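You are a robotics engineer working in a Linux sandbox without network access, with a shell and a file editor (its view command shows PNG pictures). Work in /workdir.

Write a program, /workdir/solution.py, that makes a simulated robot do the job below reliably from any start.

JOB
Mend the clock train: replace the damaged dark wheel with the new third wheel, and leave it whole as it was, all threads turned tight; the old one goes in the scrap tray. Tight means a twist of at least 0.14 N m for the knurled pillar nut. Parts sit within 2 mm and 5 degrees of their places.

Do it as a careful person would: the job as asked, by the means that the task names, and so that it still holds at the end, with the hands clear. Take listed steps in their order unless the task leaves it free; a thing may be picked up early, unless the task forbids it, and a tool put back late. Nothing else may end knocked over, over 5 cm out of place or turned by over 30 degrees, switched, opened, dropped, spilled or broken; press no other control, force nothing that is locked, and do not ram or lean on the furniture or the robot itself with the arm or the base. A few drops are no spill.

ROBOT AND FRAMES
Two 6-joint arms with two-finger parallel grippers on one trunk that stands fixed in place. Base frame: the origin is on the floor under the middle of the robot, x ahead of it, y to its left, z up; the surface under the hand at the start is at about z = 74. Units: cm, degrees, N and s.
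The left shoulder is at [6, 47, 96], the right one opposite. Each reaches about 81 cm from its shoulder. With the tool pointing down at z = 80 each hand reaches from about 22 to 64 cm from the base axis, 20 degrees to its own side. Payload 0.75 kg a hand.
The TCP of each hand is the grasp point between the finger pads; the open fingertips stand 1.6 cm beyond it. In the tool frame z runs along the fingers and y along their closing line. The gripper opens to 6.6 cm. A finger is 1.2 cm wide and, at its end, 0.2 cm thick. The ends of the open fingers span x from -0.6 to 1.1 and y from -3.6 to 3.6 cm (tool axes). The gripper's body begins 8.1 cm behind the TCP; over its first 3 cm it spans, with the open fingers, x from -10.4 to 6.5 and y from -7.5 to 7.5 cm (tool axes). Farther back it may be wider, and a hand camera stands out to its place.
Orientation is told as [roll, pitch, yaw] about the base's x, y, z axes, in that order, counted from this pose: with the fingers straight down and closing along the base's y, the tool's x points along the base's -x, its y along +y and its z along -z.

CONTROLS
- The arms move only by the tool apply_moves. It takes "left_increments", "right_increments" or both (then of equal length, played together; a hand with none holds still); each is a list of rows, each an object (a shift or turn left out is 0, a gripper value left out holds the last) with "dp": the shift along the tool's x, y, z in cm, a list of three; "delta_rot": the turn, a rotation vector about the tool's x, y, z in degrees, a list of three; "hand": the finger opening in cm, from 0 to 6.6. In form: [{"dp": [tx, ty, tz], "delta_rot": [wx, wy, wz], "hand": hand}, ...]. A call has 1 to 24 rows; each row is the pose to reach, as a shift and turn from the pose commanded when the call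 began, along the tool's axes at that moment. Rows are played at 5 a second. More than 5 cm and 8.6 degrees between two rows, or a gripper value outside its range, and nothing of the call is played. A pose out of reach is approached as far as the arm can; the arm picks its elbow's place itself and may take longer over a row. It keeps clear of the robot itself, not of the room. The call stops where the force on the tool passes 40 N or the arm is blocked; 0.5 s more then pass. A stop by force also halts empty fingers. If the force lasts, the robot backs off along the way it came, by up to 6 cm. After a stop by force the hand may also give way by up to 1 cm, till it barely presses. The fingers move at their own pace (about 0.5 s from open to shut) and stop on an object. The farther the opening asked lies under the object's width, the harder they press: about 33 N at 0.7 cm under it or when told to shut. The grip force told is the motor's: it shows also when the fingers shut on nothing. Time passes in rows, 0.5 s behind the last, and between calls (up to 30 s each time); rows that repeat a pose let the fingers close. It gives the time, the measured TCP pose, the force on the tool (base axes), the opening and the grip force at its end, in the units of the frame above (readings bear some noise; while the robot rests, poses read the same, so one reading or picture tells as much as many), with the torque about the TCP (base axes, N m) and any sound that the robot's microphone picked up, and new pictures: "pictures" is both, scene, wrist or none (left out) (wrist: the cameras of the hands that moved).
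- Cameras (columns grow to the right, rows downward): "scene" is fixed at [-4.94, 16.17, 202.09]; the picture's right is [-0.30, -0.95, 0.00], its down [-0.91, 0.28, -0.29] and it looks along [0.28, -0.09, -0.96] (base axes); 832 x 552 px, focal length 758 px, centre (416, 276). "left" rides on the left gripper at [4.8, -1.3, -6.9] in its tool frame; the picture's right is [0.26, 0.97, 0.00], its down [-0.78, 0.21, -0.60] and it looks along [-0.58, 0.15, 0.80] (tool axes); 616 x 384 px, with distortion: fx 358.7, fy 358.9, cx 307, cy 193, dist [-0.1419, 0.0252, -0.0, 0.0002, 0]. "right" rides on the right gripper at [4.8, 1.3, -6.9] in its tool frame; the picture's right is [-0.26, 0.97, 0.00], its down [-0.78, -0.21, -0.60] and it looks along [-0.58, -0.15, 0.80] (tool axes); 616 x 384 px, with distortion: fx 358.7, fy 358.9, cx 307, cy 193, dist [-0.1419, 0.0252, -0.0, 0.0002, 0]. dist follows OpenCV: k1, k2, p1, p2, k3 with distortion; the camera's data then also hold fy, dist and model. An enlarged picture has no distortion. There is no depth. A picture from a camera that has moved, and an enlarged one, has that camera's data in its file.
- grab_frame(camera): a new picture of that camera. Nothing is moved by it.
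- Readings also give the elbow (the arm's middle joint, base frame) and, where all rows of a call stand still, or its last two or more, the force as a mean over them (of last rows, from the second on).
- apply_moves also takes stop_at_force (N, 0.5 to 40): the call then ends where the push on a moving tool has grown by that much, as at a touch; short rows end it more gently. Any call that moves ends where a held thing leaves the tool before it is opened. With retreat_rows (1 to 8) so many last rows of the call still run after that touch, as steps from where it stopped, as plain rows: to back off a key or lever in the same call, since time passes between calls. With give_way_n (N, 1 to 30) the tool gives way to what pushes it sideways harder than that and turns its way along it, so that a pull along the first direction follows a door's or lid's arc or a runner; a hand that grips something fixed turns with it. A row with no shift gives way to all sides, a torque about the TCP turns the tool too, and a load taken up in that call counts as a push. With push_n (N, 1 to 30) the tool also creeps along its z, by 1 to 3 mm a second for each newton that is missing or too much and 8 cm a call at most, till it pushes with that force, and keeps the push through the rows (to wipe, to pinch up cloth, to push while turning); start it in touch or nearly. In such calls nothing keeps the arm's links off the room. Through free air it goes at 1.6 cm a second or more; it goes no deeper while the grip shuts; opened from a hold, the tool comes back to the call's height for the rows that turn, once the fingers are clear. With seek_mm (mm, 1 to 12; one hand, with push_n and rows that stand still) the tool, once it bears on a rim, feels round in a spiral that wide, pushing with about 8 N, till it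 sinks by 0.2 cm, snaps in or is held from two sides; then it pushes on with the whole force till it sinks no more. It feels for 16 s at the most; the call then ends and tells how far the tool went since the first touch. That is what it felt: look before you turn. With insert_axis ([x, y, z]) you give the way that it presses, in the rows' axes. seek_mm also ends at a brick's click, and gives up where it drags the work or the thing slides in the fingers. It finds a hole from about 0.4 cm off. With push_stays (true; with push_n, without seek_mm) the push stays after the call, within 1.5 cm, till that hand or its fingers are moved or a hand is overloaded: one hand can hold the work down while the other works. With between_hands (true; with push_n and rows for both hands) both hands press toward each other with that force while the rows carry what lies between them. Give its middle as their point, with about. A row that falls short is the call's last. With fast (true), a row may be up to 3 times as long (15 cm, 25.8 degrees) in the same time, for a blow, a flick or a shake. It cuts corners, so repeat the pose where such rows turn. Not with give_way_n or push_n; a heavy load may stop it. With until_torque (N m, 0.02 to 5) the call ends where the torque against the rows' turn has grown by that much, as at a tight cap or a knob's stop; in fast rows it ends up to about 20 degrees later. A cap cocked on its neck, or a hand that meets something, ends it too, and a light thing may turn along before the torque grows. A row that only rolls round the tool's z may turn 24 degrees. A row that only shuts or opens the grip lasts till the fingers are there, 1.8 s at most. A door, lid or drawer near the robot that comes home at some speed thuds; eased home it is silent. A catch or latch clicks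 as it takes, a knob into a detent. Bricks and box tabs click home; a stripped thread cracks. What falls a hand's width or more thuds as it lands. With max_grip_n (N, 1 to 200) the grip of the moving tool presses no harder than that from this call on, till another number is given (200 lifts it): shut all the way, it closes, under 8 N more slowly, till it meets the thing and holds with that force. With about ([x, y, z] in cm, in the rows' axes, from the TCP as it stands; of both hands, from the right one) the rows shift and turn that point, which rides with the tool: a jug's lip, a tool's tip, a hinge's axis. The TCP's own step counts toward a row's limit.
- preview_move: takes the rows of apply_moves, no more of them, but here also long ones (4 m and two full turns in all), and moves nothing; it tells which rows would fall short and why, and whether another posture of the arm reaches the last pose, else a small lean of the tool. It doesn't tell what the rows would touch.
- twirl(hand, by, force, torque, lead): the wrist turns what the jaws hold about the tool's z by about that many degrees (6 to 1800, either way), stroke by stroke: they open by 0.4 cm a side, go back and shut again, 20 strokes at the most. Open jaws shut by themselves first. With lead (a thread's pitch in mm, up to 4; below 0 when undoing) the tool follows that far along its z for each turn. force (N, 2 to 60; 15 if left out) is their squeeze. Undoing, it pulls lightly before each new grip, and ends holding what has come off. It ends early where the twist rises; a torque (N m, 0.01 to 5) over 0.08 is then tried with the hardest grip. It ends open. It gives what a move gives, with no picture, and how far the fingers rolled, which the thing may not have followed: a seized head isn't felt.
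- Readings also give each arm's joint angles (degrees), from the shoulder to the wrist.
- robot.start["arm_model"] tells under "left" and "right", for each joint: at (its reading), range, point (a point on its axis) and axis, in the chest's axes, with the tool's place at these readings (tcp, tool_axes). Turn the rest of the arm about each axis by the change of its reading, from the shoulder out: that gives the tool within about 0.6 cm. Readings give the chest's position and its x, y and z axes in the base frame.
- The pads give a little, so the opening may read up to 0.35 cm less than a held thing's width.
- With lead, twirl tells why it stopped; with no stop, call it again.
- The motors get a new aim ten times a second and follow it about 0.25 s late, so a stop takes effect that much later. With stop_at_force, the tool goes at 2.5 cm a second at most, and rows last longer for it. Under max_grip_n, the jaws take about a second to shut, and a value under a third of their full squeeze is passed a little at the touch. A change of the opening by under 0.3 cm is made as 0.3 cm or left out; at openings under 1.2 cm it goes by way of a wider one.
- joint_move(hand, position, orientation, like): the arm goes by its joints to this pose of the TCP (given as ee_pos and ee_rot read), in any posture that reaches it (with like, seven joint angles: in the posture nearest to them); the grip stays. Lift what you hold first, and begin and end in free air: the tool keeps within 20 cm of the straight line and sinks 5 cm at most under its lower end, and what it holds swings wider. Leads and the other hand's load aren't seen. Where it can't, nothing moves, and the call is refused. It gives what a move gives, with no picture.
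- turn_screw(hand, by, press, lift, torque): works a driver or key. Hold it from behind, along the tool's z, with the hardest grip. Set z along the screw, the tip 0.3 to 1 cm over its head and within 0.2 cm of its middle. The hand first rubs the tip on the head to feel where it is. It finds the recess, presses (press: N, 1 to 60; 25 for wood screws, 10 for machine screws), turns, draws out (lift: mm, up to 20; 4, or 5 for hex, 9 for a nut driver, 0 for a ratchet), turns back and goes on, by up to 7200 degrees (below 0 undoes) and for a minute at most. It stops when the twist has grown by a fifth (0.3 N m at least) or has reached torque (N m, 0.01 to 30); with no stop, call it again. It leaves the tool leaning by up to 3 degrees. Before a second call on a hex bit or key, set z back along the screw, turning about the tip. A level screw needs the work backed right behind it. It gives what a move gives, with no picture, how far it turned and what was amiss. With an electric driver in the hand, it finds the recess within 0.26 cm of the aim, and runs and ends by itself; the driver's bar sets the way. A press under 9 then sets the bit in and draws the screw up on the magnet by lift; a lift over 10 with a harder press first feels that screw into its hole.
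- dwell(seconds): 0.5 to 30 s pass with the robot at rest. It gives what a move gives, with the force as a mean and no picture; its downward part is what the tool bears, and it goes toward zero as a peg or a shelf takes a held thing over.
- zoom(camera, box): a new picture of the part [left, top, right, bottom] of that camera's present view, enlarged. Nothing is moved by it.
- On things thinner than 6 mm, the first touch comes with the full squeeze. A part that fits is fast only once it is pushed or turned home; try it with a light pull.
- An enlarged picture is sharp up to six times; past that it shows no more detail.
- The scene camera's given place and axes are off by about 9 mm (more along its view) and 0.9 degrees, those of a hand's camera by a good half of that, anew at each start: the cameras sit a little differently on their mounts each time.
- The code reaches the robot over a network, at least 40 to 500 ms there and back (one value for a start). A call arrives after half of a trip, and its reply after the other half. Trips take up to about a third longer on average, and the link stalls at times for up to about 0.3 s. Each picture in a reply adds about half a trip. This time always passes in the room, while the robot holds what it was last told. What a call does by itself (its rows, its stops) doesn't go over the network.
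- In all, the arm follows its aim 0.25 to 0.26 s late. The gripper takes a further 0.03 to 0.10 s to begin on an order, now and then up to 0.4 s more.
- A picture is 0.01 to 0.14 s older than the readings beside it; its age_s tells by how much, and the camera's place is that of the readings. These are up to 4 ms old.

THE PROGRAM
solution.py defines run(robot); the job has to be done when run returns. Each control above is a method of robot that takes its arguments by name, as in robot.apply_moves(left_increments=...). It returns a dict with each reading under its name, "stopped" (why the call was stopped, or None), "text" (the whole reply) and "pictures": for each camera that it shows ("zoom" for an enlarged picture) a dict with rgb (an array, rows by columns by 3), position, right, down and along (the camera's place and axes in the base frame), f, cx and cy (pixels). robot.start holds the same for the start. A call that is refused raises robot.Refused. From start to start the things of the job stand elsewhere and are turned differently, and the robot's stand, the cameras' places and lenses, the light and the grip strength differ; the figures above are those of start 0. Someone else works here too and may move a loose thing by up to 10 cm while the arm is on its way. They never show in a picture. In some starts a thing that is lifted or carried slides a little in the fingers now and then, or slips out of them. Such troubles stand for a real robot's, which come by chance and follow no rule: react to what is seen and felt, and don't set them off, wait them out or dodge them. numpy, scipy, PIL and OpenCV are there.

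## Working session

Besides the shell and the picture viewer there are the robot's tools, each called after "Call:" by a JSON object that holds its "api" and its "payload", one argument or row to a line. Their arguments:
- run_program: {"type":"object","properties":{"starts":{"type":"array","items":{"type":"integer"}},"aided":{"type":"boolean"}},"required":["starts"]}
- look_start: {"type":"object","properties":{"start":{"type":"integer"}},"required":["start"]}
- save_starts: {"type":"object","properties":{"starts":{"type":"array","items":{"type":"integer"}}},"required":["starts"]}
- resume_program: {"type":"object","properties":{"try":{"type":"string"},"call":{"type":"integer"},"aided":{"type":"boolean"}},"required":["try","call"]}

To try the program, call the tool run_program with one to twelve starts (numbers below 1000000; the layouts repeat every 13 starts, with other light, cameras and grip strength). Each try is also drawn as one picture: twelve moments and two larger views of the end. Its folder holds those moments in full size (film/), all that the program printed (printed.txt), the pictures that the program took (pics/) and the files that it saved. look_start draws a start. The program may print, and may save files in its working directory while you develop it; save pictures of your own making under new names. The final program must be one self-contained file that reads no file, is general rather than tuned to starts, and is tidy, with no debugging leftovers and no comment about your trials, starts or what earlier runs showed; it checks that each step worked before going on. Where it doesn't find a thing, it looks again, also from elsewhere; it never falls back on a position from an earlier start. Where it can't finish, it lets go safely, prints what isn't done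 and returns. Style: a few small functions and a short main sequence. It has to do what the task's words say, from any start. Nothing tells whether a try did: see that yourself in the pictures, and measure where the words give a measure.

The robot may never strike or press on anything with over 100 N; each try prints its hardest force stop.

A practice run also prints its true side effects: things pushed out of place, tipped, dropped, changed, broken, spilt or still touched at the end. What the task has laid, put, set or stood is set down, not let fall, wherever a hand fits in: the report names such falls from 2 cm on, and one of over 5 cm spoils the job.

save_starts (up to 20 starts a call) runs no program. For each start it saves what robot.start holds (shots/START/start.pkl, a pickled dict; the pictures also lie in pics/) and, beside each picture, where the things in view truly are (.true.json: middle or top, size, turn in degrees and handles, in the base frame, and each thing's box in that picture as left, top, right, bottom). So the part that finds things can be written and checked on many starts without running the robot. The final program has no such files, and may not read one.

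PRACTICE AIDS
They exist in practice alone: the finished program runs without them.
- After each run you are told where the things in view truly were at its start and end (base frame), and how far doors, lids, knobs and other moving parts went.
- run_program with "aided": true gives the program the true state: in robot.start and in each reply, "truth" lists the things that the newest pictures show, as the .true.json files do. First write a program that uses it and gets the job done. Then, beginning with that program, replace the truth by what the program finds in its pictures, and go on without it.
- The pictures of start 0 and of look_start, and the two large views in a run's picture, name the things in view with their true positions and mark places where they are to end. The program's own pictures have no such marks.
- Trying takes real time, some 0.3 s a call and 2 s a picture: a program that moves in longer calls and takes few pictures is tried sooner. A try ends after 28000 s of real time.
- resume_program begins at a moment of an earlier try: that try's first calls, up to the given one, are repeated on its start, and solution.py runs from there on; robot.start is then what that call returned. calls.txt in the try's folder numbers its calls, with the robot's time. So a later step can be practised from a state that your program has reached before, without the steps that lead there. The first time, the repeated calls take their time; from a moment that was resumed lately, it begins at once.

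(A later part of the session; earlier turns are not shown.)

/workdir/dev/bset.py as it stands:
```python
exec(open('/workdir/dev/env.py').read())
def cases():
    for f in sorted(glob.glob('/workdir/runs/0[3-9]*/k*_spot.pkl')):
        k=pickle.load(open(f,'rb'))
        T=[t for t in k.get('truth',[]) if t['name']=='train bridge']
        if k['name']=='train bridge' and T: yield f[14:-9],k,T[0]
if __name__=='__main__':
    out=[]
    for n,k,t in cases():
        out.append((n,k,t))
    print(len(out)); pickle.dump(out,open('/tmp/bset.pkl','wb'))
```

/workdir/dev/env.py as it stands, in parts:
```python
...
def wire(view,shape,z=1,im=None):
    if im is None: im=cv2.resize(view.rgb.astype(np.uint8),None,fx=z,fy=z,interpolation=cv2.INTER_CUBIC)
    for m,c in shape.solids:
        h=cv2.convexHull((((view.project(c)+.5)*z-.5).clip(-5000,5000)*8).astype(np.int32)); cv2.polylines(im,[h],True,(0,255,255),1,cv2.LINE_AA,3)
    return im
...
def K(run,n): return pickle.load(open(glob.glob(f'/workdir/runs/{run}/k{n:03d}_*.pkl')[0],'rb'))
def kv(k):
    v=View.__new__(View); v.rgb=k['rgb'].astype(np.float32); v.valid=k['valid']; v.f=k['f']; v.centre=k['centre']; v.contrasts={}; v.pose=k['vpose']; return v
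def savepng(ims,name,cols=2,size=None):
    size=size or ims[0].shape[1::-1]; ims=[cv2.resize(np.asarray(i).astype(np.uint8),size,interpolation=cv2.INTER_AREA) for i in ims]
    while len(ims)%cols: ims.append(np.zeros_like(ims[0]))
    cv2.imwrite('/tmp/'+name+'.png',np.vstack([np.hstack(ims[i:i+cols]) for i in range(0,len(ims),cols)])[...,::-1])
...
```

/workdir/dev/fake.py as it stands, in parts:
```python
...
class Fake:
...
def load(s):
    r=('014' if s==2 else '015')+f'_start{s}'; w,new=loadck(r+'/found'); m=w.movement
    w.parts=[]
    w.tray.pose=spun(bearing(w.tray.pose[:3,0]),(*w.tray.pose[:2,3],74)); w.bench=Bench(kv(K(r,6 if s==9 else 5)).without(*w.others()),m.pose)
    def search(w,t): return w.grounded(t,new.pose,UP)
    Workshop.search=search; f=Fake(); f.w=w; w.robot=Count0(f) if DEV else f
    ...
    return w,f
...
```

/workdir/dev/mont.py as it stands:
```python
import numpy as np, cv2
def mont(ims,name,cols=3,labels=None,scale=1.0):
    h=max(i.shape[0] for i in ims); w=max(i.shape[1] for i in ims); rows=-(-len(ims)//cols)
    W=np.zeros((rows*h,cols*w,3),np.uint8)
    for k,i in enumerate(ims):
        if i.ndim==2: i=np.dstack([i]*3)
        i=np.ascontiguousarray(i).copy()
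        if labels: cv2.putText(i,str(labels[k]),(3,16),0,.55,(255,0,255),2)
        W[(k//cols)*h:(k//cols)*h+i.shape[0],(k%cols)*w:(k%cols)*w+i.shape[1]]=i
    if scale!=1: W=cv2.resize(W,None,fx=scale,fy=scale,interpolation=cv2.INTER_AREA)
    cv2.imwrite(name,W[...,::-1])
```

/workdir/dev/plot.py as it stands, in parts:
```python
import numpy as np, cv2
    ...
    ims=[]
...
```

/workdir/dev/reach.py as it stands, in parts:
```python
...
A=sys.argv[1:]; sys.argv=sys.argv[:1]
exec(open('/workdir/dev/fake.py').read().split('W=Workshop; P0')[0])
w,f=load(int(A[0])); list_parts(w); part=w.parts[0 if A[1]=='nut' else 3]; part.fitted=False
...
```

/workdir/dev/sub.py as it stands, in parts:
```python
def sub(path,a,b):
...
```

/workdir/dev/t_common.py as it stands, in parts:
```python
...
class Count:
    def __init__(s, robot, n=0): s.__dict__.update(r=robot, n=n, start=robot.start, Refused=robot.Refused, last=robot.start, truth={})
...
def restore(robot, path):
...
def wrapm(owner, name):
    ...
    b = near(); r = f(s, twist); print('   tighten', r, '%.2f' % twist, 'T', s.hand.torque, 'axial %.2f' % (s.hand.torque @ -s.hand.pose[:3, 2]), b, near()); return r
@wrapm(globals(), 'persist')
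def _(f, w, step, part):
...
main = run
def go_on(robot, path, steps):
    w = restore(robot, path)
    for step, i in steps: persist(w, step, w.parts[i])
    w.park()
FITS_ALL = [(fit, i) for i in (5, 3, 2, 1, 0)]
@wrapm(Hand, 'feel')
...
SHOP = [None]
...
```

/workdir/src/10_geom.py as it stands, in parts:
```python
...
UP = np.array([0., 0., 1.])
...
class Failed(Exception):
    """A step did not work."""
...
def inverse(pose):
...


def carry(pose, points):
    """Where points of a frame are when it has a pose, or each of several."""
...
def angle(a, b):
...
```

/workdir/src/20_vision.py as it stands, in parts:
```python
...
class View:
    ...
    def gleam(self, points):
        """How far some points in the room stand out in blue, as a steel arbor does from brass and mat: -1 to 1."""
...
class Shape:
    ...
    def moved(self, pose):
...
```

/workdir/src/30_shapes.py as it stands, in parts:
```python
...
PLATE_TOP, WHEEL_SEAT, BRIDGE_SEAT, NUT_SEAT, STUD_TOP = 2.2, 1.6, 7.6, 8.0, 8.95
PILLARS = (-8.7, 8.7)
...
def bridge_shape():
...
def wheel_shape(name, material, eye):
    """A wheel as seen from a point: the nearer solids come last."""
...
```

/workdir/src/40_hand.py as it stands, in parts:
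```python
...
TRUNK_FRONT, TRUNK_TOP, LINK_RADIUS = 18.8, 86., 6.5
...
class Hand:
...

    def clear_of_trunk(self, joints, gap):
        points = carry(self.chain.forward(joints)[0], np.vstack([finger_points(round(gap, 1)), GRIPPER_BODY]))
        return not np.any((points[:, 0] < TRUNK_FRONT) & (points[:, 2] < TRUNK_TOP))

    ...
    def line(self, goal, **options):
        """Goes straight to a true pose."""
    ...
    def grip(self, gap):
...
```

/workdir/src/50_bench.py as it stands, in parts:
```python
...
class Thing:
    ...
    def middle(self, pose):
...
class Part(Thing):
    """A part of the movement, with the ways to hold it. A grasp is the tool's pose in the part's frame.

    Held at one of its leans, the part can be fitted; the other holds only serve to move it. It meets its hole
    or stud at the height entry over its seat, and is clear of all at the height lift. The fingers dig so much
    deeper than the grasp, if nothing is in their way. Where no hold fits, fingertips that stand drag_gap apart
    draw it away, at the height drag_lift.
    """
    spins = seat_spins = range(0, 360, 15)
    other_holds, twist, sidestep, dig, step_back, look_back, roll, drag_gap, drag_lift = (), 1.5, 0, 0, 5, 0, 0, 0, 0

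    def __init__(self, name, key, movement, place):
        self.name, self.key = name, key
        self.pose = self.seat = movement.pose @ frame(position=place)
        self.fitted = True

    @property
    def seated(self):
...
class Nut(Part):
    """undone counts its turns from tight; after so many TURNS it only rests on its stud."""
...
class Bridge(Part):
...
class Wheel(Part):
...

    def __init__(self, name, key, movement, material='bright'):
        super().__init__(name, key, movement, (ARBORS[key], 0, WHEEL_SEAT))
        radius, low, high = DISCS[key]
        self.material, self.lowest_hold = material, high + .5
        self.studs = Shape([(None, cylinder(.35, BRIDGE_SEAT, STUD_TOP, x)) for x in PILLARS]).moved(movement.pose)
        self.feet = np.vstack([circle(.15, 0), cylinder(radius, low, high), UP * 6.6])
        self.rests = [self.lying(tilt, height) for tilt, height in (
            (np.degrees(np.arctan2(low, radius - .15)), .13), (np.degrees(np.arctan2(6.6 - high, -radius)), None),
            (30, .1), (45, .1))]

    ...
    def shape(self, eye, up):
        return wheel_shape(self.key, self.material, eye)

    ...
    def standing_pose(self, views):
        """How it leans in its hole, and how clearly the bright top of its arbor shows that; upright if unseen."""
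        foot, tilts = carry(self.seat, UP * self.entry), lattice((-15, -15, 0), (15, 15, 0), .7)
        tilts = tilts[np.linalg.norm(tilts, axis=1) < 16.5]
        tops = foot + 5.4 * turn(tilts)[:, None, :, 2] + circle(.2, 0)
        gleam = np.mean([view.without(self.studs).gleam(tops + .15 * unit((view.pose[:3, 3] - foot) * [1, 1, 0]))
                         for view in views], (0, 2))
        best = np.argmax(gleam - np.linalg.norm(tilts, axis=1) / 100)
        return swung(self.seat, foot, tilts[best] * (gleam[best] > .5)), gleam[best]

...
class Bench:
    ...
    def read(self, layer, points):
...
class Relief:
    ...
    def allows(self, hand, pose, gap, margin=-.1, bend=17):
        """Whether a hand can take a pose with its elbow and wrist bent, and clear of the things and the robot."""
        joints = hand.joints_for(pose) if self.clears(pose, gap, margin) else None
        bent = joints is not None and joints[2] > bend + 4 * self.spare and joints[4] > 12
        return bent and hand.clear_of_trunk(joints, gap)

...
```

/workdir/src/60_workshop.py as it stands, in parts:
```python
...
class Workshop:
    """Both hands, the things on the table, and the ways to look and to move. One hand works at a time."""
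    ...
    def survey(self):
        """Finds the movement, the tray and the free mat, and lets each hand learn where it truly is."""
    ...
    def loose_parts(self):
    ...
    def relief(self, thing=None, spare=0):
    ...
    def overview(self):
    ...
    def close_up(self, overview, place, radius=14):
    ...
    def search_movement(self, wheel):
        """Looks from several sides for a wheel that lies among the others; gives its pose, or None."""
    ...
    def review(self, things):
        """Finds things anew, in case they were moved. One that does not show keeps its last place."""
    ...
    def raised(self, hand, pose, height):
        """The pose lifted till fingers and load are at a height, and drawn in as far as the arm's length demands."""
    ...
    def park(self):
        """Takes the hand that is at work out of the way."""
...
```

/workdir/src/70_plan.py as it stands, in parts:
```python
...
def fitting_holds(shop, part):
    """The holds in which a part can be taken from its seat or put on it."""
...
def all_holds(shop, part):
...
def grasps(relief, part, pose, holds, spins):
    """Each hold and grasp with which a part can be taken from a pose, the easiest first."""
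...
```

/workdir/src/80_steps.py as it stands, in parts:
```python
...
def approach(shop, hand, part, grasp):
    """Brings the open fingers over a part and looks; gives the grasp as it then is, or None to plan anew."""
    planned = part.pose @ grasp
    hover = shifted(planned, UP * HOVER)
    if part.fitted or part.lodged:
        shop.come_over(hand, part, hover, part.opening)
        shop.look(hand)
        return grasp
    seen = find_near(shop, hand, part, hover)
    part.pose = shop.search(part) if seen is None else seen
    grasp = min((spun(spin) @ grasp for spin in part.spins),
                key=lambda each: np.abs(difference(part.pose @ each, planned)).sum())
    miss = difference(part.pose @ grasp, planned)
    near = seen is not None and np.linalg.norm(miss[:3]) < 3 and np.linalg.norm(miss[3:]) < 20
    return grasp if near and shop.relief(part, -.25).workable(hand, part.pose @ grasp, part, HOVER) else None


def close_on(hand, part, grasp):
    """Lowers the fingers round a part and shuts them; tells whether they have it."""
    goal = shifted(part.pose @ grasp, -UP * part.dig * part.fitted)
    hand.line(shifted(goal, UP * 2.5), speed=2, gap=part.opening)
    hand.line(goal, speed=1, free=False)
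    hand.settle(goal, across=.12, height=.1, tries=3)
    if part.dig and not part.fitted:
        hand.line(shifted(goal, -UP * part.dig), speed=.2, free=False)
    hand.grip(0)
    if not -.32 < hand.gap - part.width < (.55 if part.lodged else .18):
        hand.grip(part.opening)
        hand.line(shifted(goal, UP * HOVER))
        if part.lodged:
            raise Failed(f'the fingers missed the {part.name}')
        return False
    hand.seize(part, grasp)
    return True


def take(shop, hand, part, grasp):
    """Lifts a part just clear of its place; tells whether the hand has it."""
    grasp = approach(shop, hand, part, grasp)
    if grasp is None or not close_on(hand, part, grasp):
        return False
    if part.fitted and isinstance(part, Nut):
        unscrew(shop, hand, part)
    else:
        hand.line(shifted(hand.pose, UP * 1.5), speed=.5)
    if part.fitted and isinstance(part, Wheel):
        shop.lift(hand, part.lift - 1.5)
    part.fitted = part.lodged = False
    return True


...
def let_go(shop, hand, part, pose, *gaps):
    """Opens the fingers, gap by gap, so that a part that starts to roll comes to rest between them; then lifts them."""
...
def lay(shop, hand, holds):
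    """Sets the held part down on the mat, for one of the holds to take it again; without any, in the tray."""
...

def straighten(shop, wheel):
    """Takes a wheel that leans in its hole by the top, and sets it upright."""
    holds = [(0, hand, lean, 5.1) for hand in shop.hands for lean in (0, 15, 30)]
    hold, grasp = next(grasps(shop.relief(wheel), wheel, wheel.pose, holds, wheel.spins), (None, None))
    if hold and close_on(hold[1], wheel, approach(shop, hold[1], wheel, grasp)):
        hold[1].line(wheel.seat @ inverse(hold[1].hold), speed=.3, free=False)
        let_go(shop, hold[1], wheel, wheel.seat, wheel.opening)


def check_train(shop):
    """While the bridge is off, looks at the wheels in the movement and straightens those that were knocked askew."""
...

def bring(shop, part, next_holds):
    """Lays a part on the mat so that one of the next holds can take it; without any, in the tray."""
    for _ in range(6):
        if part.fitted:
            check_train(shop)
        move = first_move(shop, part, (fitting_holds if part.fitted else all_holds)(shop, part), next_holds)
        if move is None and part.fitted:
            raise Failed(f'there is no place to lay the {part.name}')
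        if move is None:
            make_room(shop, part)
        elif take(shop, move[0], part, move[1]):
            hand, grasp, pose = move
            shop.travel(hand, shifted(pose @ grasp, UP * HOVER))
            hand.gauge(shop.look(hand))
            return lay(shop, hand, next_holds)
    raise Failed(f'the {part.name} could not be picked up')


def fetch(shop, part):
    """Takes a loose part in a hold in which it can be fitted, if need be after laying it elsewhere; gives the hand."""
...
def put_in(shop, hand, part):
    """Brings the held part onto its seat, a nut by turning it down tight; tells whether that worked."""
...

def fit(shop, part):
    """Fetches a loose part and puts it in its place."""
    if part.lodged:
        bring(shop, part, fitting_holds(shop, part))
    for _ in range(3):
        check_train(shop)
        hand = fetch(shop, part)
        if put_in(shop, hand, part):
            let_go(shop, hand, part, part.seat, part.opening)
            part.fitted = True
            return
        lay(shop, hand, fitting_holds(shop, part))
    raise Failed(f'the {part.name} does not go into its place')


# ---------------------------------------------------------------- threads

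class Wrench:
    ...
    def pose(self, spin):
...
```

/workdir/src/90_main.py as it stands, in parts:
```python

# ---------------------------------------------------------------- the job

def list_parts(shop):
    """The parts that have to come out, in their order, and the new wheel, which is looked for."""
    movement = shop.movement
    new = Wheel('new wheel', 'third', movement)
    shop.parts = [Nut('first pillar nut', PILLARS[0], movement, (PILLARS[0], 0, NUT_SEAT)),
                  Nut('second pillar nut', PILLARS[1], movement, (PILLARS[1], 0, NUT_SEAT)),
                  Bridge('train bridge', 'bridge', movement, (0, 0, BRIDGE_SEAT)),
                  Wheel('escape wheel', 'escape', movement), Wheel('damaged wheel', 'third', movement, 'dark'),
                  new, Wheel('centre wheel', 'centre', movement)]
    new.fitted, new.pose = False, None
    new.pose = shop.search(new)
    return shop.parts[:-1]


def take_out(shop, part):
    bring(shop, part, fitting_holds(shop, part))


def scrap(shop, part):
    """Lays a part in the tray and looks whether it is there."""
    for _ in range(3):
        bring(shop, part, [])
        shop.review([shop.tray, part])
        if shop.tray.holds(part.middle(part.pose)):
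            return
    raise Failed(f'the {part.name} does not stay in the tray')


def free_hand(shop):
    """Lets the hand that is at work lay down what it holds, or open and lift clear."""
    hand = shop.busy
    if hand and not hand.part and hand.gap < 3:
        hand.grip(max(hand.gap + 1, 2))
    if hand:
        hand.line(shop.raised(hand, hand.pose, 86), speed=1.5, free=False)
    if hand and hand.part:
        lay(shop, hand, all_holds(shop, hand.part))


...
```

```bash
cd /workdir; cat dev/fake.py; cat dev/f13.sh dev/build.py; ls dev
```

```text
"""Offline run of the whole program on a kinematic fake robot (no pictures)."""
exec(open('/workdir/dev/env.py').read())
import traceback,os
DEV=[a for a in sys.argv[1:] if not a.isdigit()]; sys.argv=[a for a in sys.argv if a not in DEV]
if DEV:
    os.chdir('/tmp'); exec(open('/workdir/dev/t_common.py').read()+open('/workdir/dev/'+DEV[0]+'.py').read()); keep=lambda *a,**k:0; checkpoint=lambda *a:None; Count0=Count; Count=lambda r:r.w.robot
class Fake:
    class Refused(Exception): pass
    def __init__(s): s.t=0; s.n=0; s.start={'time':0}
    def grab_frame(s,camera): return {'text':'time'}
    def reply(s,h,gap,stopped=None,F=0,T=0):
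        P=h.chain.forward(h.q)[0]; p=h.side+'_'
        return {'text':'time','time':round(s.t,1),p+'ee_pos':P[:3,3],p+'ee_rot':Rotation.from_matrix(P[:3,:3]@TOOL_DOWN).as_euler('xyz',degrees=True),p+'finger_gap':gap,p+'grasp_force':0,p+'wrist_force':[0,0,F],p+'ft_torque':[0,0,T],p+'joint angles':np.insert(h.q,2,0),'stopped':stopped}
    def joint_move(s,hand,position,orientation,like):
        h=[h for h in s.w.hands if h.side==hand][0]; s.t+=1; s.n+=1; T=h.torque[2]
        h.q=h.chain.solve(frame(Rotation.from_euler('xyz',orientation,degrees=True).as_matrix()@TOOL_DOWN,position),h.joints); return s.reply(h,h.gap)
    def apply_moves(s,left_increments=None,right_increments=None,fast=False,until_torque=None,push_n=None,seek_mm=None,insert_axis=None):
        if seek_mm:
            h=s.w.busy; P=h.pose@h.hold; h.q=h.joints_for(shifted(h.pose,h.part.seat[:3,3]+UP*.6-P[:3,3]),h.joints); s.t+=10; h.part.u=6.1
            return s.reply(h,h.gap,'sank')
        rows=left_increments or right_increments; h=[h for h in s.w.hands if h.side==('left' if left_increments else 'right')][0]
        A=h.chain.forward(h.aim)[0]; q=h.aim; s.t+=.2*len(rows)+.7; s.n+=1; prev=np.eye(4); y0=yaw_of(h.pose); dy=0
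        for r in rows:
            S=frame(turn(r['delta_rot']),r['dp']); d=difference(S,prev); prev=S
            assert np.linalg.norm(d[:3])<(15 if fast else 5) and np.linalg.norm(d[3:])<(25.8 if fast else 8.6),d
            q=h.chain.solve(A@S,q); assert q is not None
            y1=yaw_of(h.pose_at(q)); dy+=wrap(y1-y0); y0=y1
        h.q=q; gap=rows[-1].get('hand',h.gap); tip=carry(h.pose_at(q),FINGERTIP); T=0; stop=None
        if 'hand' in rows[-1]:
            near=min(s.w.parts,key=lambda p:np.linalg.norm(p.middle(p.pose)-tip)+9*(p.name=='new wheel' and s.w.parts[4].fitted)) if s.w.parts else None
            nuts=[p for p in s.w.parts[:2] if np.linalg.norm(p.middle(p.seat)-tip)<2]
            if nuts and nuts[0].fitted or nuts and h.part is None: near=nuts[0]
            gap=max(gap,near.width-.07) if near else gap
            if nuts and gap<2.2:
                n=nuts[0]; n.u=min(max(getattr(n,'u',0)+dy/360,0),6.1)
                if n.u==0 and dy<0: T=.31; stop='torque' if until_torque else None
        elif h.part is None and 2<gap<2.2:
            n=[p for p in s.w.parts[:2] if np.linalg.norm(p.middle(p.seat)-tip)<3]
            if n and n[0].u<6.1: h.q=h.joints
        F=0
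        if h.part and h.part.name!='x':
            P=h.pose_at(q)@h.hold; low=carry(P,h.part.feet)[:,2].min()
            if low<74.0: F=6
            if isinstance(h.part,Nut) and not h.part.fitted and np.linalg.norm((P-h.part.seat)[:2,3])<1:
                top=1.0 if np.linalg.norm((P-h.part.seat)[:2,3])>.1 else .65; r=P[2,3]-h.part.seat[2,3]
                if r<top: F=6; h.q=h.joints_for(shifted(h.pose_at(q),UP*(top-r)),q)
        return s.reply(h,gap,stop,F,T)
Hand.picture=lambda h: type('V',(),dict(share=lambda *a:1))(); Hand.sight=lambda *a:True; Hand.gauge=lambda *a:True; Hand.unhidden=lambda h,v:v; Hand.note_lag=lambda *a:None
place_is_free=lambda *a:True; Workshop.spot=lambda w,v,t,p,r:t.pose; Workshop.review=lambda w,t:w.park(); Workshop.survey=lambda w:None
Workshop.overview=lambda w:w.park(); Workshop.close_up=lambda *a:None; RS=np.random.default_rng(int(os.environ.get('ASKEW',0)))
def _standing(w,view):
    t=RS.normal(size=3)*[1,1,0]; return swung(w.seat,carry(w.seat,UP*.6),unit(t)*11*(RS.random()<.15*('ASKEW' in os.environ))),1
Wheel.standing_pose=_standing; S0=straighten
def straighten(w,wheel):
    n=f.n; S0(w,wheel); out.append(wheel.name[:1].upper()+('+' if f.n>n+6 else '-' if f.n>n else '?'))
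def load(s):
    r=('014' if s==2 else '015')+f'_start{s}'; w,new=loadck(r+'/found'); m=w.movement
    w.parts=[]
    w.tray.pose=spun(bearing(w.tray.pose[:3,0]),(*w.tray.pose[:2,3],74)); w.bench=Bench(kv(K(r,6 if s==9 else 5)).without(*w.others()),m.pose)
    def search(w,t): return w.grounded(t,new.pose,UP)
    Workshop.search=search; f=Fake(); f.w=w; w.robot=Count0(f) if DEV else f
    for h in w.hands: h.robot=w.robot; h.lag*=0; h.aim=h.q=h.joints; h.home=tool_pose(h.chain.shoulder+(38,0,13),0,0)
    return w,f
R0=resting_pose; SP=[]
def resting_pose(w,h,part,g,holds,spare):
    p=R0(w,h,part,g,holds,spare)
    if p is not None and isinstance(part,Wheel) and holds and h.part: out.append('<%s %.2f %.0f,%.0f az%.0f>'%(part.name[:3],spare,*part.middle(p)[:2],bearing(p[:3,2])))
    return p
W=Workshop; P0=persist
def persist(w,step,p):
    t=f.t; P0(w,step,p); out.append(f'{w.busy.side[0] if w.busy else "-"}{f.t-t:.0f}'+('(%.0f,%.0f,%.0f)'%(*carry(inverse(w.movement.pose),p.middle(p.pose))[:2],bearing((inverse(w.movement.pose)@p.pose)[:3,0])) if step is take_out else ''))
for s in [int(a) for a in sys.argv[1:]] or range(13):
    Workshop=W; w,f=load(s); Workshop=lambda r:w; out=[]; t=time.time()
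    try: run(f)
    except Exception: traceback.print_exc(limit=-4)
    print(s,'sim %.0f calls %d cpu %.0f'%(f.t,f.n,time.time()-t),*out,flush=True)
cd /workdir; python3 dev/fake.py 0 1 2 3 4 5 6 > /tmp/f1.txt 2>&1 & python3 dev/fake.py 7 8 9 10 11 12 > /tmp/f2.txt 2>&1; wait; cat /tmp/f1.txt /tmp/f2.txt | cut -c1-230
import glob,sys
files=sorted(glob.glob('/workdir/src/*.py'))
src=''.join(open(f).read() for f in files)
if __name__=='__main__':
    extra=''.join('\n'+open(f).read() for f in sys.argv[1:])
    open('/workdir/solution.py','w').write(src.rstrip()+'\n'+extra)
an1.py
an2.py
ba1.pkl
ba1.py
base0.py
bset.py
btest.py
build.py
cams5.pkl
count.txt
drop.py
env.py
f13.sh
fake.py
fing1.py
fing2.py
fing3.py
kin0.py
kin1.py
lag.py
mock.py
mont.py
mov1.py
ntest.py
plays.py
plot.py
reach.py
rect.py
rolls.py
slips.py
sub.py
sum.py
t1.py
t10.py
t11.py
t12.py
t13.py
t14.py
t15.py
t18.py
t2.py
t3.py
t4.py
t5.py
t6.py
t7.py
t8.py
t9.py
t_common.py
wset.py
wtest.py
wtest2.py
```

```bash
cd /workdir; cp -r src keep/src_056; cat > /tmp/ed1.py <<'EOF'
exec(open('/workdir/dev/sub.py').read())
H,B,W,P,S,M=['/workdir/src/'+n+'.py' for n in ('40_hand','50_bench','60_workshop','70_plan','80_steps','90_main')]
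sub(H,"""    def clear_of_trunk(self, joints, gap):""","""    def clear_of_trunk(self, joints, gap, spare=0.):""")
sub(H,"""(points[:, 0] < TRUNK_FRONT) &""","""(points[:, 0] < TRUNK_FRONT + spare) &""")
sub(B,"""return bent and hand.clear_of_trunk(joints, gap)""","""return bent and hand.clear_of_trunk(joints, gap, .6 * self.spare)""")
sub(B,"""    draw it away, at the height drag_lift.
    \"\"\"
    spins = seat_spins = range(0, 360, 15)
""","""    draw it away, at the height drag_lift. After a mishap it is doubtful till it is picked up again.
    \"\"\"
    spins = seat_spins = range(0, 360, 15)
    worn = doubtful = False
""")
sub(B,"""    def __init__(self, name, key, movement, material='bright'):""","""    def __init__(self, name, key, movement, worn=False):""")
sub(B,"""        self.material, self.lowest_hold = material, high + .5""","""        self.worn, self.lowest_hold = worn, high + .5""")
sub(B,"""wheel_shape(self.key, self.material, eye)""","""wheel_shape(self.key, 'dark' if self.worn else 'bright', eye)""")
sub(B,"""how clearly the bright top of its arbor shows that; upright if unseen.\"\"\"""","""how clearly the bright top of its arbor shows that.\"\"\"""")
sub(B,"""tilts[best] * (gleam[best] > .5))""","""tilts[best])""")
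sub(S,"""        if part.lodged:
            raise Failed(f'the fingers missed""","""        if part.fitted or part.lodged:
            raise Failed(f'the fingers missed""")
sub(S,"""    part.fitted = part.lodged = False
    return True""","""    part.fitted = part.lodged = part.doubtful = False
    return True""")
s=open(S).read(); a=s.index('def straighten('); b=s.index('def bring(')
s=s[:a]+'''def straighten(shop, wheel):
    """Takes a wheel that leans in its hole by the top, and sets it upright."""
    holds = [(0, hand, lean, 5.1) for hand in shop.hands for lean in (0, 15, 30)]
    hold, grasp = next(grasps(shop.relief(wheel), wheel, wheel.pose, holds, wheel.spins), (None, None))
    if hold and close_on(hold[1], wheel, approach(shop, hold[1], wheel, grasp)):
        hold[1].line(wheel.seat @ inverse(hold[1].hold), speed=.3, free=False)
        let_go(shop, hold[1], wheel, wheel.seat, wheel.opening)


'''+s[b:]
open(S,'w').write(s)
sub(S,"""        if part.fitted:
            check_train(shop)
        move = first""","""        move = first""")
s=open(S).read(); a=s.index('def fit('); b=s.index('# ---------------------------------------------------------------- threads')
s=s[:a]+'''def fit(shop, part):
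    """Fetches a loose part and puts it in its place; if it does not go in, lays it down again."""
    hand = fetch(shop, part)
    if put_in(shop, hand, part):
        let_go(shop, hand, part, part.seat, part.opening)
        part.fitted = True
    else:
        lay(shop, hand, fitting_holds(shop, part))


'''+s[b:]
open(S,'w').write(s)
open(M,'w').write('''

# ---------------------------------------------------------------- the job

def list_parts(shop):
    """Lists the movement's parts from the top down, and looks for the new wheel."""
    movement = shop.movement
    new = Wheel('new wheel', 'third', movement)
    shop.parts = [Nut('first pillar nut', PILLARS[0], movement, (PILLARS[0], 0, NUT_SEAT)),
                  Nut('second pillar nut', PILLARS[1], movement, (PILLARS[1], 0, NUT_SEAT)),
                  Bridge('train bridge', 'bridge', movement, (0, 0, BRIDGE_SEAT)),
                  Wheel('escape wheel', 'escape', movement), Wheel('damaged wheel', 'third', movement, worn=True),
                  new, Wheel('centre wheel', 'centre', movement)]
    new.fitted, new.pose = False, None
    new.pose = shop.search(new)


def take_out(shop, part):
    bring(shop, part, fitting_holds(shop, part))


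def scrap(shop, part):
    """Lays a part in the tray and looks whether it is there."""
    bring(shop, part, [])
    shop.review([shop.tray, part])
    part.doubtful = not shop.tray.holds(part.middle(part.pose))


def steps_left(parts):
    """What remains to be done: all that lies over the lowest part that is amiss comes out, and is fitted anew."""
    amiss = [rank for rank, part in enumerate(parts) if part.doubtful or not (part.fitted or part.worn)]
    upper = parts[:max(amiss, default=-1) + 1]
    out = [part for part in upper if part.lodged]
    out += [part for part in upper[:-1] if (part.fitted or part.doubtful) and not part.lodged]
    steps = [(scrap if part.worn else take_out, part) for part in out]
    return steps + [(fit, part) for part in upper[::-1] if not part.worn]


def free_hand(shop):
    """Lets the hand that is at work lay down what it holds, or open and lift clear."""
    hand = shop.busy
    if hand and not hand.part and hand.gap < 3:
        hand.grip(max(hand.gap + 1, 2))
    if hand:
        hand.line(shop.raised(hand, hand.pose, 86), speed=1.5, free=False)
    if hand and hand.part:
        lay(shop, hand, all_holds(shop, hand.part))


def find_again(shop, part):
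    """Looks for what a stray part may have hit, then for the part. If it lies nowhere, it may be on its seat."""
    part.fitted, part.lodged, part.astray, part.doubtful = False, False, True, True
    shop.review([other for other in shop.loose_parts() if other is not part])
    try:
        part.pose = shop.search(part)
    except Failed:
        seen = shop.search_movement(part) if isinstance(part, Wheel) else None
        part.fitted, part.lodged, part.pose = (True, False, part.seated) if seen is None else (False, True, seen)


def attempt(shop, step, part):
    """Does a step; where that fails, frees the hand and finds the part again."""
    try:
        step(shop, part)
    except Failed as trouble:
        print(f'Trying again: {trouble}.')
        with contextlib.suppress(Lost):
            free_hand(shop)
        if isinstance(trouble, Lost) or part.doubtful or not part.fitted:
            find_again(shop, part)
        part.doubtful = True


def check_train(shop):
    """While the bridge is off, seeks the wheels that are gone from the movement and straightens those that lean."""
    for _ in range(6) if all(isinstance(part, Wheel) for part in shop.parts if part.fitted) else ():
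        view = shop.close_up(shop.overview(), carry(shop.movement.pose, UP * BRIDGE_SEAT))
        seen = [(wheel, *wheel.standing_pose([view])) for wheel in shop.parts if wheel.fitted]
        gone = [wheel for wheel, _, clarity in seen if clarity < .6 and not wheel.doubtful]
        leaning = [(wheel, pose) for wheel, pose, clarity in seen if clarity > .6 and angle(pose[:3, 2], UP) > 3.5]
        if gone:
            find_again(shop, gone[0])
        elif leaning:
            wheel, wheel.pose = min(leaning, key=lambda each: each[1][2, 2])
            attempt(shop, straighten, wheel)
            wheel.pose = wheel.seat if wheel.fitted else wheel.pose
        else:
            return


def mend(shop):
    """Does step after step, as the state of the parts demands."""
    tried = []
    while steps := steps_left(shop.parts):
        tried.append(steps[0])
        if tried.count(steps[0]) > 8:
            raise Failed('a step fails again and again')
        attempt(shop, *steps[0])
        check_train(shop)


def run(robot):
    shop = Workshop(robot)
    try:
        shop.survey()
        list_parts(shop)
        mend(shop)
        shop.park()
    except (Failed, robot.Refused) as trouble:
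        undone = [f'{step.__name__.replace("_", " ")} the {part.name}' for step, part in steps_left(shop.parts)]
        print(f'Stopped: {trouble}. Not done: {", ".join(undone) or ("park the hand" if shop.parts else "all")}.')
        with contextlib.suppress(Failed, robot.Refused):
            free_hand(shop)
            shop.park()
''')
C='/workdir/dev/t_common.py'
sub(C,"""@wrapm(globals(), 'persist')""","""@wrapm(globals(), 'attempt')""")
sub(C,"""def go_on(robot, path, steps):
    w = restore(robot, path)
    for step, i in steps: persist(w, step, w.parts[i])
    w.park()
FITS_ALL = [(fit, i) for i in (5, 3, 2, 1, 0)]""","""def go_on(robot, path):
    w = SHOP[0] = restore(robot, path); w.parts[4].worn = True
    check_train(w); mend(w); w.park()""")
F='/workdir/dev/fake.py'
sub(F,"""P0=persist
def persist(""","""P0=attempt
def attempt(""")
EOF
python3 /tmp/ed1.py; grep -n "material" src/50_bench.py src/60_workshop.py src/80_steps.py; python3 --version; python3 dev/build.py; bash dev/f13.sh
```

```text
src/50_bench.py:187:    def __init__(self, name, key, movement, material='bright'):
src/50_bench.py:190:        self.material, self.lowest_hold = material, high + .5
src/50_bench.py:204:        return wheel_shape(self.key, self.material, eye)
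Python 3.13.15
0 sim 646 calls 277 cpu 15 l85(-24,-12,-142) r91(16,-12,148) l29(1,-11,0) <esc 0.50 48,26 az90> l38(-23,10,141) -42 <new 1.25 48,17 az120> l60 l39 l38 r108 l108
1 sim 610 calls 259 cpu 14 l85(-17,10,-144) r90(16,10,-166) l29(1,-11,0) <esc 0.50 50,-19 az-75> r36(22,10,-86) -41 r33 r37 l37 r108 l108
2 sim 791 calls 358 cpu 13 r172(-2,-13,-34) r84(17,-15,-136) r24(4,-15,15) <esc 0.50 27,-18 az45> r33(22,-14,39) -41 <new 1.25 48,6 az-120> r67 r35 r37 r103 r192
3 sim 748 calls 338 cpu 12 r157(-4,-13,-40) r85(16,9,-168) r24(10,-14,-0) <esc 0.50 24,-19 az45> r33(24,-13,-0) -40 r32 r35 r36 r102 r199
4 sim 614 calls 261 cpu 15 l84(-16,9,-131) r89(17,-9,-152) l29(8,-12,-15) <esc 0.50 33,-19 az105> l37(24,-7,135) -46 l31 r37 l38 r108 l108
5 sim 599 calls 258 cpu 14 l86(-18,10,-150) r91(17,-12,156) r24(-1,-11,-0) <esc 0.50 24,-31 az14> r34(23,-14,10) -41 l31 r36 r37 r103 l108
6 sim 613 calls 260 cpu 15 l85(-19,11,-159) r90(17,10,-168) l29(-5,-10,15) <esc 0.50 48,-4 az-90> r37(8,9,-141) -42 r33 r38 l37 r108 l108
7 sim 715 calls 304 cpu 12 r144(13,-10,-68) r84(20,-10,-150) r25(10,-15,-0) <esc 0.50 26,-22 az45> r33(24,-12,-0) -41 r38 r35 r36 r102 r172
8 sim 763 calls 322 cpu 13 r143(-10,-12,-54) r85(16,-14,178) r23(2,-11,-15) <esc 0.50 40,0 az165> r37(-4,-16,-161) -44 <new 0.50 50,8 az-150> r72 r42 r37 r102 r172
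9 sim 742 calls 315 cpu 13 r158(15,-9,-65) r84(21,-8,-153) r24(-1,-16,-0) <esc 0.50 28,-13 az45> r33(14,-14,-0) -41 r41 r35 r37 r103 r182
10 sim 783 calls 356 cpu 13 r173(-3,-13,-36) r84(17,-14,-139) r24(4,-16,-0) <esc 0.50 26,-16 az45> r33(22,-13,-0) -41 <new 1.25 36,-8 az105> r58 r35 r37 r103 r191
11 sim 664 calls 275 cpu 17 l83(-17,-14,-116) r90(17,9,178) l29(1,-12,0) <esc 0.50 30,17 az45> l36(-12,-11,96) -40 l36 l36 l38 r108 l161
12 sim 631 calls 273 cpu 16 l85(-21,10,-144) r91(22,9,133) l28(1,-11,-0) <esc 0.50 26,17 az-75> l34(-14,-14,-24) -41 <new 1.25 26,28 az-0> l53 l36 l38 r108 l108Traceback (most recent call last):
  File "/tmp/ed1.py", line 3, in <module>
    sub(H,"""    def clear_of_trunk(self, joints, gap):""","""    def clear_of_trunk(self, joints, gap, spare=0.):""")
    ~~~^^^^^^^^^^^^^^^^^^^^^^^^^^^^^^^^^^^^^^^^^^^^^^^^^^^^^^^^^^^^^^^^^^^^^^^^^^^^^^^^^^^^^^^^^^^^^^^^^^^^^^^^^^^^^^^
  File "<string>", line 2, in sub
FileNotFoundError: [Errno 2] No such file or directory: '/workdir//workdir/src/40_hand.py'
```

```bash
cd /workdir; cat dev/sub.py; cat /tmp/f1.txt /tmp/f2.txt > /tmp/f_before.txt; sed -i "s#\['/workdir/src/'+n#['src/'+n#; s#'/workdir/dev/t_common.py'#'dev/t_common.py'#; s#'/workdir/dev/fake.py'#'dev/fake.py'#" /tmp/ed1.py; python3 /tmp/ed1.py && python3 dev/build.py && bash dev/f13.sh > /tmp/f_after.txt; diff <(cut -d' ' -f1-3,8- /tmp/f_before.txt) <(cut -d' ' -f1-3,8- /tmp/f_after.txt) | cut -c1-220
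```

```text
def sub(path,a,b):
    path='/workdir/'+path; s=open(path).read(); assert s.count(a)==1,(path,a,s.count(a)); open(path,'w').write(s.replace(a,b))
1,13c1,13
< 0 sim 646 l85(-24,-12,-142) r91(16,-12,148) l29(1,-11,0) <esc 0.50 48,26 az90> l38(-23,10,141) -42 <new 1.25 48,17 az120> l60 l39 l38 r108 l108
< 1 sim 610 l85(-17,10,-144) r90(16,10,-166) l29(1,-11,0) <esc 0.50 50,-19 az-75> r36(22,10,-86) -41 r33 r37 l37 r108 l108
< 2 sim 791 r172(-2,-13,-34) r84(17,-15,-136) r24(4,-15,15) <esc 0.50 27,-18 az45> r33(22,-14,39) -41 <new 1.25 48,6 az-120> r67 r35 r37 r103 r192
< 3 sim 748 r157(-4,-13,-40) r85(16,9,-168) r24(10,-14,-0) <esc 0.50 24,-19 az45> r33(24,-13,-0) -40 r32 r35 r36 r102 r199
< 4 sim 614 l84(-16,9,-131) r89(17,-9,-152) l29(8,-12,-15) <esc 0.50 33,-19 az105> l37(24,-7,135) -46 l31 r37 l38 r108 l108
< 5 sim 599 l86(-18,10,-150) r91(17,-12,156) r24(-1,-11,-0) <esc 0.50 24,-31 az14> r34(23,-14,10) -41 l31 r36 r37 r103 l108
< 6 sim 613 l85(-19,11,-159) r90(17,10,-168) l29(-5,-10,15) <esc 0.50 48,-4 az-90> r37(8,9,-141) -42 r33 r38 l37 r108 l108
< 7 sim 715 r144(13,-10,-68) r84(20,-10,-150) r25(10,-15,-0) <esc 0.50 26,-22 az45> r33(24,-12,-0) -41 r38 r35 r36 r102 r172
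< 8 sim 763 r143(-10,-12,-54) r85(16,-14,178) r23(2,-11,-15) <esc 0.50 40,0 az165> r37(-4,-16,-161) -44 <new 0.50 50,8 az-150> r72 r42 r37 r102 r172
< 9 sim 742 r158(15,-9,-65) r84(21,-8,-153) r24(-1,-16,-0) <esc 0.50 28,-13 az45> r33(14,-14,-0) -41 r41 r35 r37 r103 r182
< 10 sim 783 r173(-3,-13,-36) r84(17,-14,-139) r24(4,-16,-0) <esc 0.50 26,-16 az45> r33(22,-13,-0) -41 <new 1.25 36,-8 az105> r58 r35 r37 r103 r191
< 11 sim 664 l83(-17,-14,-116) r90(17,9,178) l29(1,-12,0) <esc 0.50 30,17 az45> l36(-12,-11,96) -40 l36 l36 l38 r108 l161
< 12 sim 631 l85(-21,10,-144) r91(22,9,133) l28(1,-11,-0) <esc 0.50 26,17 az-75> l34(-14,-14,-24) -41 <new 1.25 26,28 az-0> l53 l36 l38 r108 l108
---
> 0 sim 646 l85(-24,-11,-157) r91(16,-12,148) l29(1,-11,0) <esc 0.50 48,26 az90> l33(-23,10,141) -38 <new 1.25 48,17 az120> l60 l34 l33 r108 l108
> 1 sim 610 l85(-17,10,-144) r90(16,10,-166) l29(1,-11,0) <esc 0.50 50,-19 az-75> r31(22,10,-86) -36 r33 r32 l33 r108 l108
> 2 sim 791 r172(-2,-13,-34) r84(17,-15,-136) r24(4,-15,15) <esc 0.50 27,-18 az45> r28(22,-14,39) -37 <new 1.25 48,6 az-120> r67 r31 r33 r103 r192
> 3 sim 748 r157(-4,-13,-40) r85(16,9,-168) r24(10,-14,-0) <esc 0.50 24,-19 az45> r29(24,-13,-0) -36 r32 r31 r33 r102 r199
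> 4 sim 615 l84(-16,9,-131) r89(17,-9,-152) l29(11,-12,-0) <esc 0.50 33,-19 az105> l32(24,-7,135) -39 l31 r33 l34 r108 l108
> 5 sim 605 l86(-18,10,-150) r90(10,-11,-174) l29(-4,-11,-0) <esc 0.50 24,-25 az-1> r30(17,-14,-5) -37 l31 r31 r33 r103 l108
> 6 sim 605 l85(-19,11,-159) r90(17,10,-168) r23(-4,-12,-0) <esc 0.50 48,-4 az-90> r32(8,9,-141) -36 r33 r33 r34 r103 l108
> 7 sim 715 r144(13,-10,-68) r84(20,-10,-150) r25(10,-15,-0) <esc 0.50 26,-22 az45> r29(24,-12,-0) -37 r38 r31 r33 r102 r172
> 8 sim 739 r143(-10,-12,-54) r84(3,-12,-152) r23(-1,-17,-0) <esc 0.50 28,-13 az45> r28(14,-14,-0) -37 <new 1.25 44,-4 az-165> r63 r32 r33 r102 r172
> 9 sim 742 r158(15,-9,-65) r85(20,-10,-168) r24(-1,-16,-0) <esc 0.50 28,-13 az45> r28(14,-14,-0) -37 r41 r32 r33 r103 r182
> 10 sim 783 r173(-3,-13,-36) r84(17,-14,-139) r24(4,-16,-0) <esc 0.50 26,-16 az45> r28(22,-13,-0) -37 <new 1.25 36,-8 az105> r58 r31 r33 r103 r191
> 11 sim 624 l85(-5,-12,-146) r91(17,9,178) l34(-11,-11,-165) <esc 0.50 30,-6 az-60> r30(10,-11,-71) -36 l36 r32 l37 r108 l108
> 12 sim 633 l85(-21,10,-144) r91(22,9,133) l28(1,-11,-0) <esc 0.50 30,16 az60> l32(-12,-9,111) -36 <new 1.25 26,28 az-0> l53 l32 l33 r108 l108
```

```bash
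cd /workdir; ls -la /tmp/bset.pkl || python3 dev/bset.py; cat > /tmp/b1.py <<'EOF'
exec(open('/workdir/dev/env.py').read())
D=pickle.load(open('/tmp/bset.pkl','rb')); print(len(D))
n,k,t=D[-1]; print(n,t); print([ (x['name'],x.get('centre')) for x in k['truth']])
import collections; print(collections.Counter(n.split('_')[0] for n,_,_ in D))
print(collections.Counter((n.split('/')[0]) for n,_,t in D if abs(t.get('tilt',0))>30))
EOF
python3 /tmp/b1.py; grep -n "bridge\|DRAG\|Trying" runs/056_start169/log.txt | sed -n '1,200p' | cut -c1-170 | sed -n '3,34p'
```

```text
-rw-r--r-- 1 agent agent 529329460 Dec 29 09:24 /tmp/bset.pkl
383
056_start211/k091 {'name': 'train bridge', 'centre': [33.3, -7.6, 74.2], 'size': [19.4, 2.0, 0.4], 'yaw': -136.0, 'tilt': 0, 'foot_top_z': [74.0, 74.4]}
[('spring barrel', [54.2, -7.3, 78.9]), ('centre wheel', [51.6, -9.9, 78.9]), ('third wheel', [49.3, -12.2, 78.9]), ('escape wheel', [47.3, -14.2, 78.9]), ('train bridge', [33.3, -7.6, 74.2]), ('knurled pillar nut', [45.3, 1.1, 74.7]), ('knurled pillar nut', [46.4, -29.1, 74.7]), ('damaged dark wheel', [34.5, -22.5, 76.2]), ('scrap', None), ('scrap tray', [34.6, -22.6, 75.2]), ('wheel block', [62.9, 4.9, 75.0]), ('leaflet', [69.8, -27.8, 87.3])]
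Counter({'042': 117, '056': 104, '030': 59, '031': 43, '039': 27, '043': 26, '034': 3, '041': 2, '033': 1, '035': 1})
Counter({'056_start169': 63, '030_start31': 19, '042_start109': 4})
187:== fit train bridge t 486.4 08:41
193:  spot k71 train bridge False [24.14  3.1  74.41] az -89 tilt 0 sup 0.47 n 102 cpu 0.4
195:  spot k73 train bridge True [24.18  1.27 74.64] az 91 tilt 0 sup 0.81 n 83 cpu 0.3
196: DRAG train bridge right [24.17  1.16 74.2 ] [3. 0. 0.]
198:  spot k75 train bridge False [23.74  1.33 73.55] az 90 tilt 0 sup 0.58 n 154 cpu 0.5
200:  spot k77 train bridge False [24.09  3.28 74.11] az -90 tilt 0 sup 0.57 n 174 cpu 0.4
202:  spot k79 train bridge True [24.22  1.16 74.24] az 91 tilt 0 sup 0.72 n 146 cpu 0.4
204:  spot k80 train bridge False [25.84  3.66 73.96] az -81 tilt 0 sup 0.59 n 193 cpu 0.5
205:  spot k81 train bridge True [25.34  6.85 73.86] az -81 tilt 0 sup 0.97 n 320 cpu 0.6
207: DRAG train bridge left [25.27  6.81 74.2 ] [ 1.5 -2.6  0. ]
209:  spot k83 train bridge True [25.31  6.86 74.25] az -81 tilt 1 sup 0.78 n 297 cpu 0.5
211:  spot k84 train bridge True [26.56  4.54 73.88] az -81 tilt 0 sup 1.00 n 329 cpu 0.6
215:  spot k86 train bridge True [26.41  4.51 74.48] az -81 tilt 0 sup 0.90 n 208 cpu 0.5
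219:Trying again: the train bridge slipped out of the fingers.
223:  spot k90 train bridge False [24.72  2.64 73.93] az -91 tilt 0 sup 0.81 n 268 cpu 0.6
224:  spot k91 train bridge False [24.67  0.36 73.94] az 89 tilt 0 sup 0.57 n 190 cpu 0.6
225:  spot k92 train bridge False [24.76  4.07 73.93] az 89 tilt 0 sup 0.60 n 199 cpu 0.6
226:  spot k93 train bridge False [24.63 -1.09 73.93] az -91 tilt 0 sup 0.47 n 158 cpu 0.6
227:  spot k94 train bridge False [24.96 12.42 73.92] az -91 tilt 0 sup 0.30 n 100 cpu 0.6
228:  spot k95 train bridge False [24.5  -5.69 74.04] az 89 tilt 0 sup 0.42 n 137 cpu 0.5
229:  spot k96 train bridge False [24.48 -7.14 74.01] az -91 tilt 0 sup 0.32 n 101 cpu 0.5
230:  spot k97 train bridge False [24.53  2.59 74.34] az -91 tilt 0 sup 0.56 n 135 cpu 0.4
231:  spot k98 train bridge False [24.52  2.53 74.28] az -91 tilt 0 sup 0.53 n 114 cpu 0.4
232:  spot k99 train bridge False [51.77 -4.08 74.68] az 79 tilt 0 sup 0.22 n 50 cpu 0.4
233:  spot k100 train bridge False [51.69 -4.12 74.08] az 78 tilt 0 sup 0.23 n 52 cpu 0.4
234:  spot k101 train bridge False [24.72  2.7  74.41] az -91 tilt 0 sup 0.65 n 141 cpu 0.4
235:  spot k102 train bridge False [24.56 -3.33 74.41] az -91 tilt 0 sup 0.38 n 86 cpu 0.4
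236:  spot k103 train bridge False [66.37 12.6  74.33] az -101 tilt 0 sup 0.26 n 48 cpu 0.5
237:  spot k104 train bridge False [63.72 25.81 74.57] az 165 tilt 0 sup 0.30 n 67 cpu 0.4
238:  spot k105 train bridge False [ 64.26 -13.15  74.24] az 17 tilt 0 sup 0.03 n 4 cpu 0.4
239:  spot k106 train bridge False [ 51.46 -26.68  74.08] az -180 tilt 0 sup 0.04 n 7 cpu 0.4
240:  spot k107 train bridge False [ 62.17 -33.64  74.17] az 124 tilt 0 sup 0.16 n 17 cpu 0.5
```

```bash
cd /workdir; cat > /tmp/b2.py <<'EOF'
exec(open('/workdir/dev/env.py').read())
ims=[]
for n in (71,73,79,81,90,97):
    k=K('056_start169',n); v=kv(k); im=wire(v,bridge_shape().moved(k['fitpose']))
    im=(im*(0.6+0.4*v.valid[...,None])).astype(np.uint8); ims.append(im); print(n,im.shape,[ (t['centre'],t['yaw'],t['tilt']) for t in k['truth'] if t['name']=='train bridge'])
savepng(ims,'b',cols=2,size=(696,432))
EOF
python3 /tmp/b2.py
```

```text
71 (432, 696, 3) [([24.4, 6.1, 74.2], -89.0, 0)]
73 (432, 696, 3) [([24.4, 6.1, 74.2], -89.0, 0)]
79 (432, 696, 3) [([24.4, 6.1, 74.2], -89.0, 0)]
81 (552, 832, 3) [([25.5, 6.7, 74.2], -81.0, 0)]
90 (552, 832, 3) [([24.9, 2.5, 74.2], -91.0, 180)]
97 (432, 696, 3) [([24.9, 2.5, 74.2], -91.0, 180)]
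```

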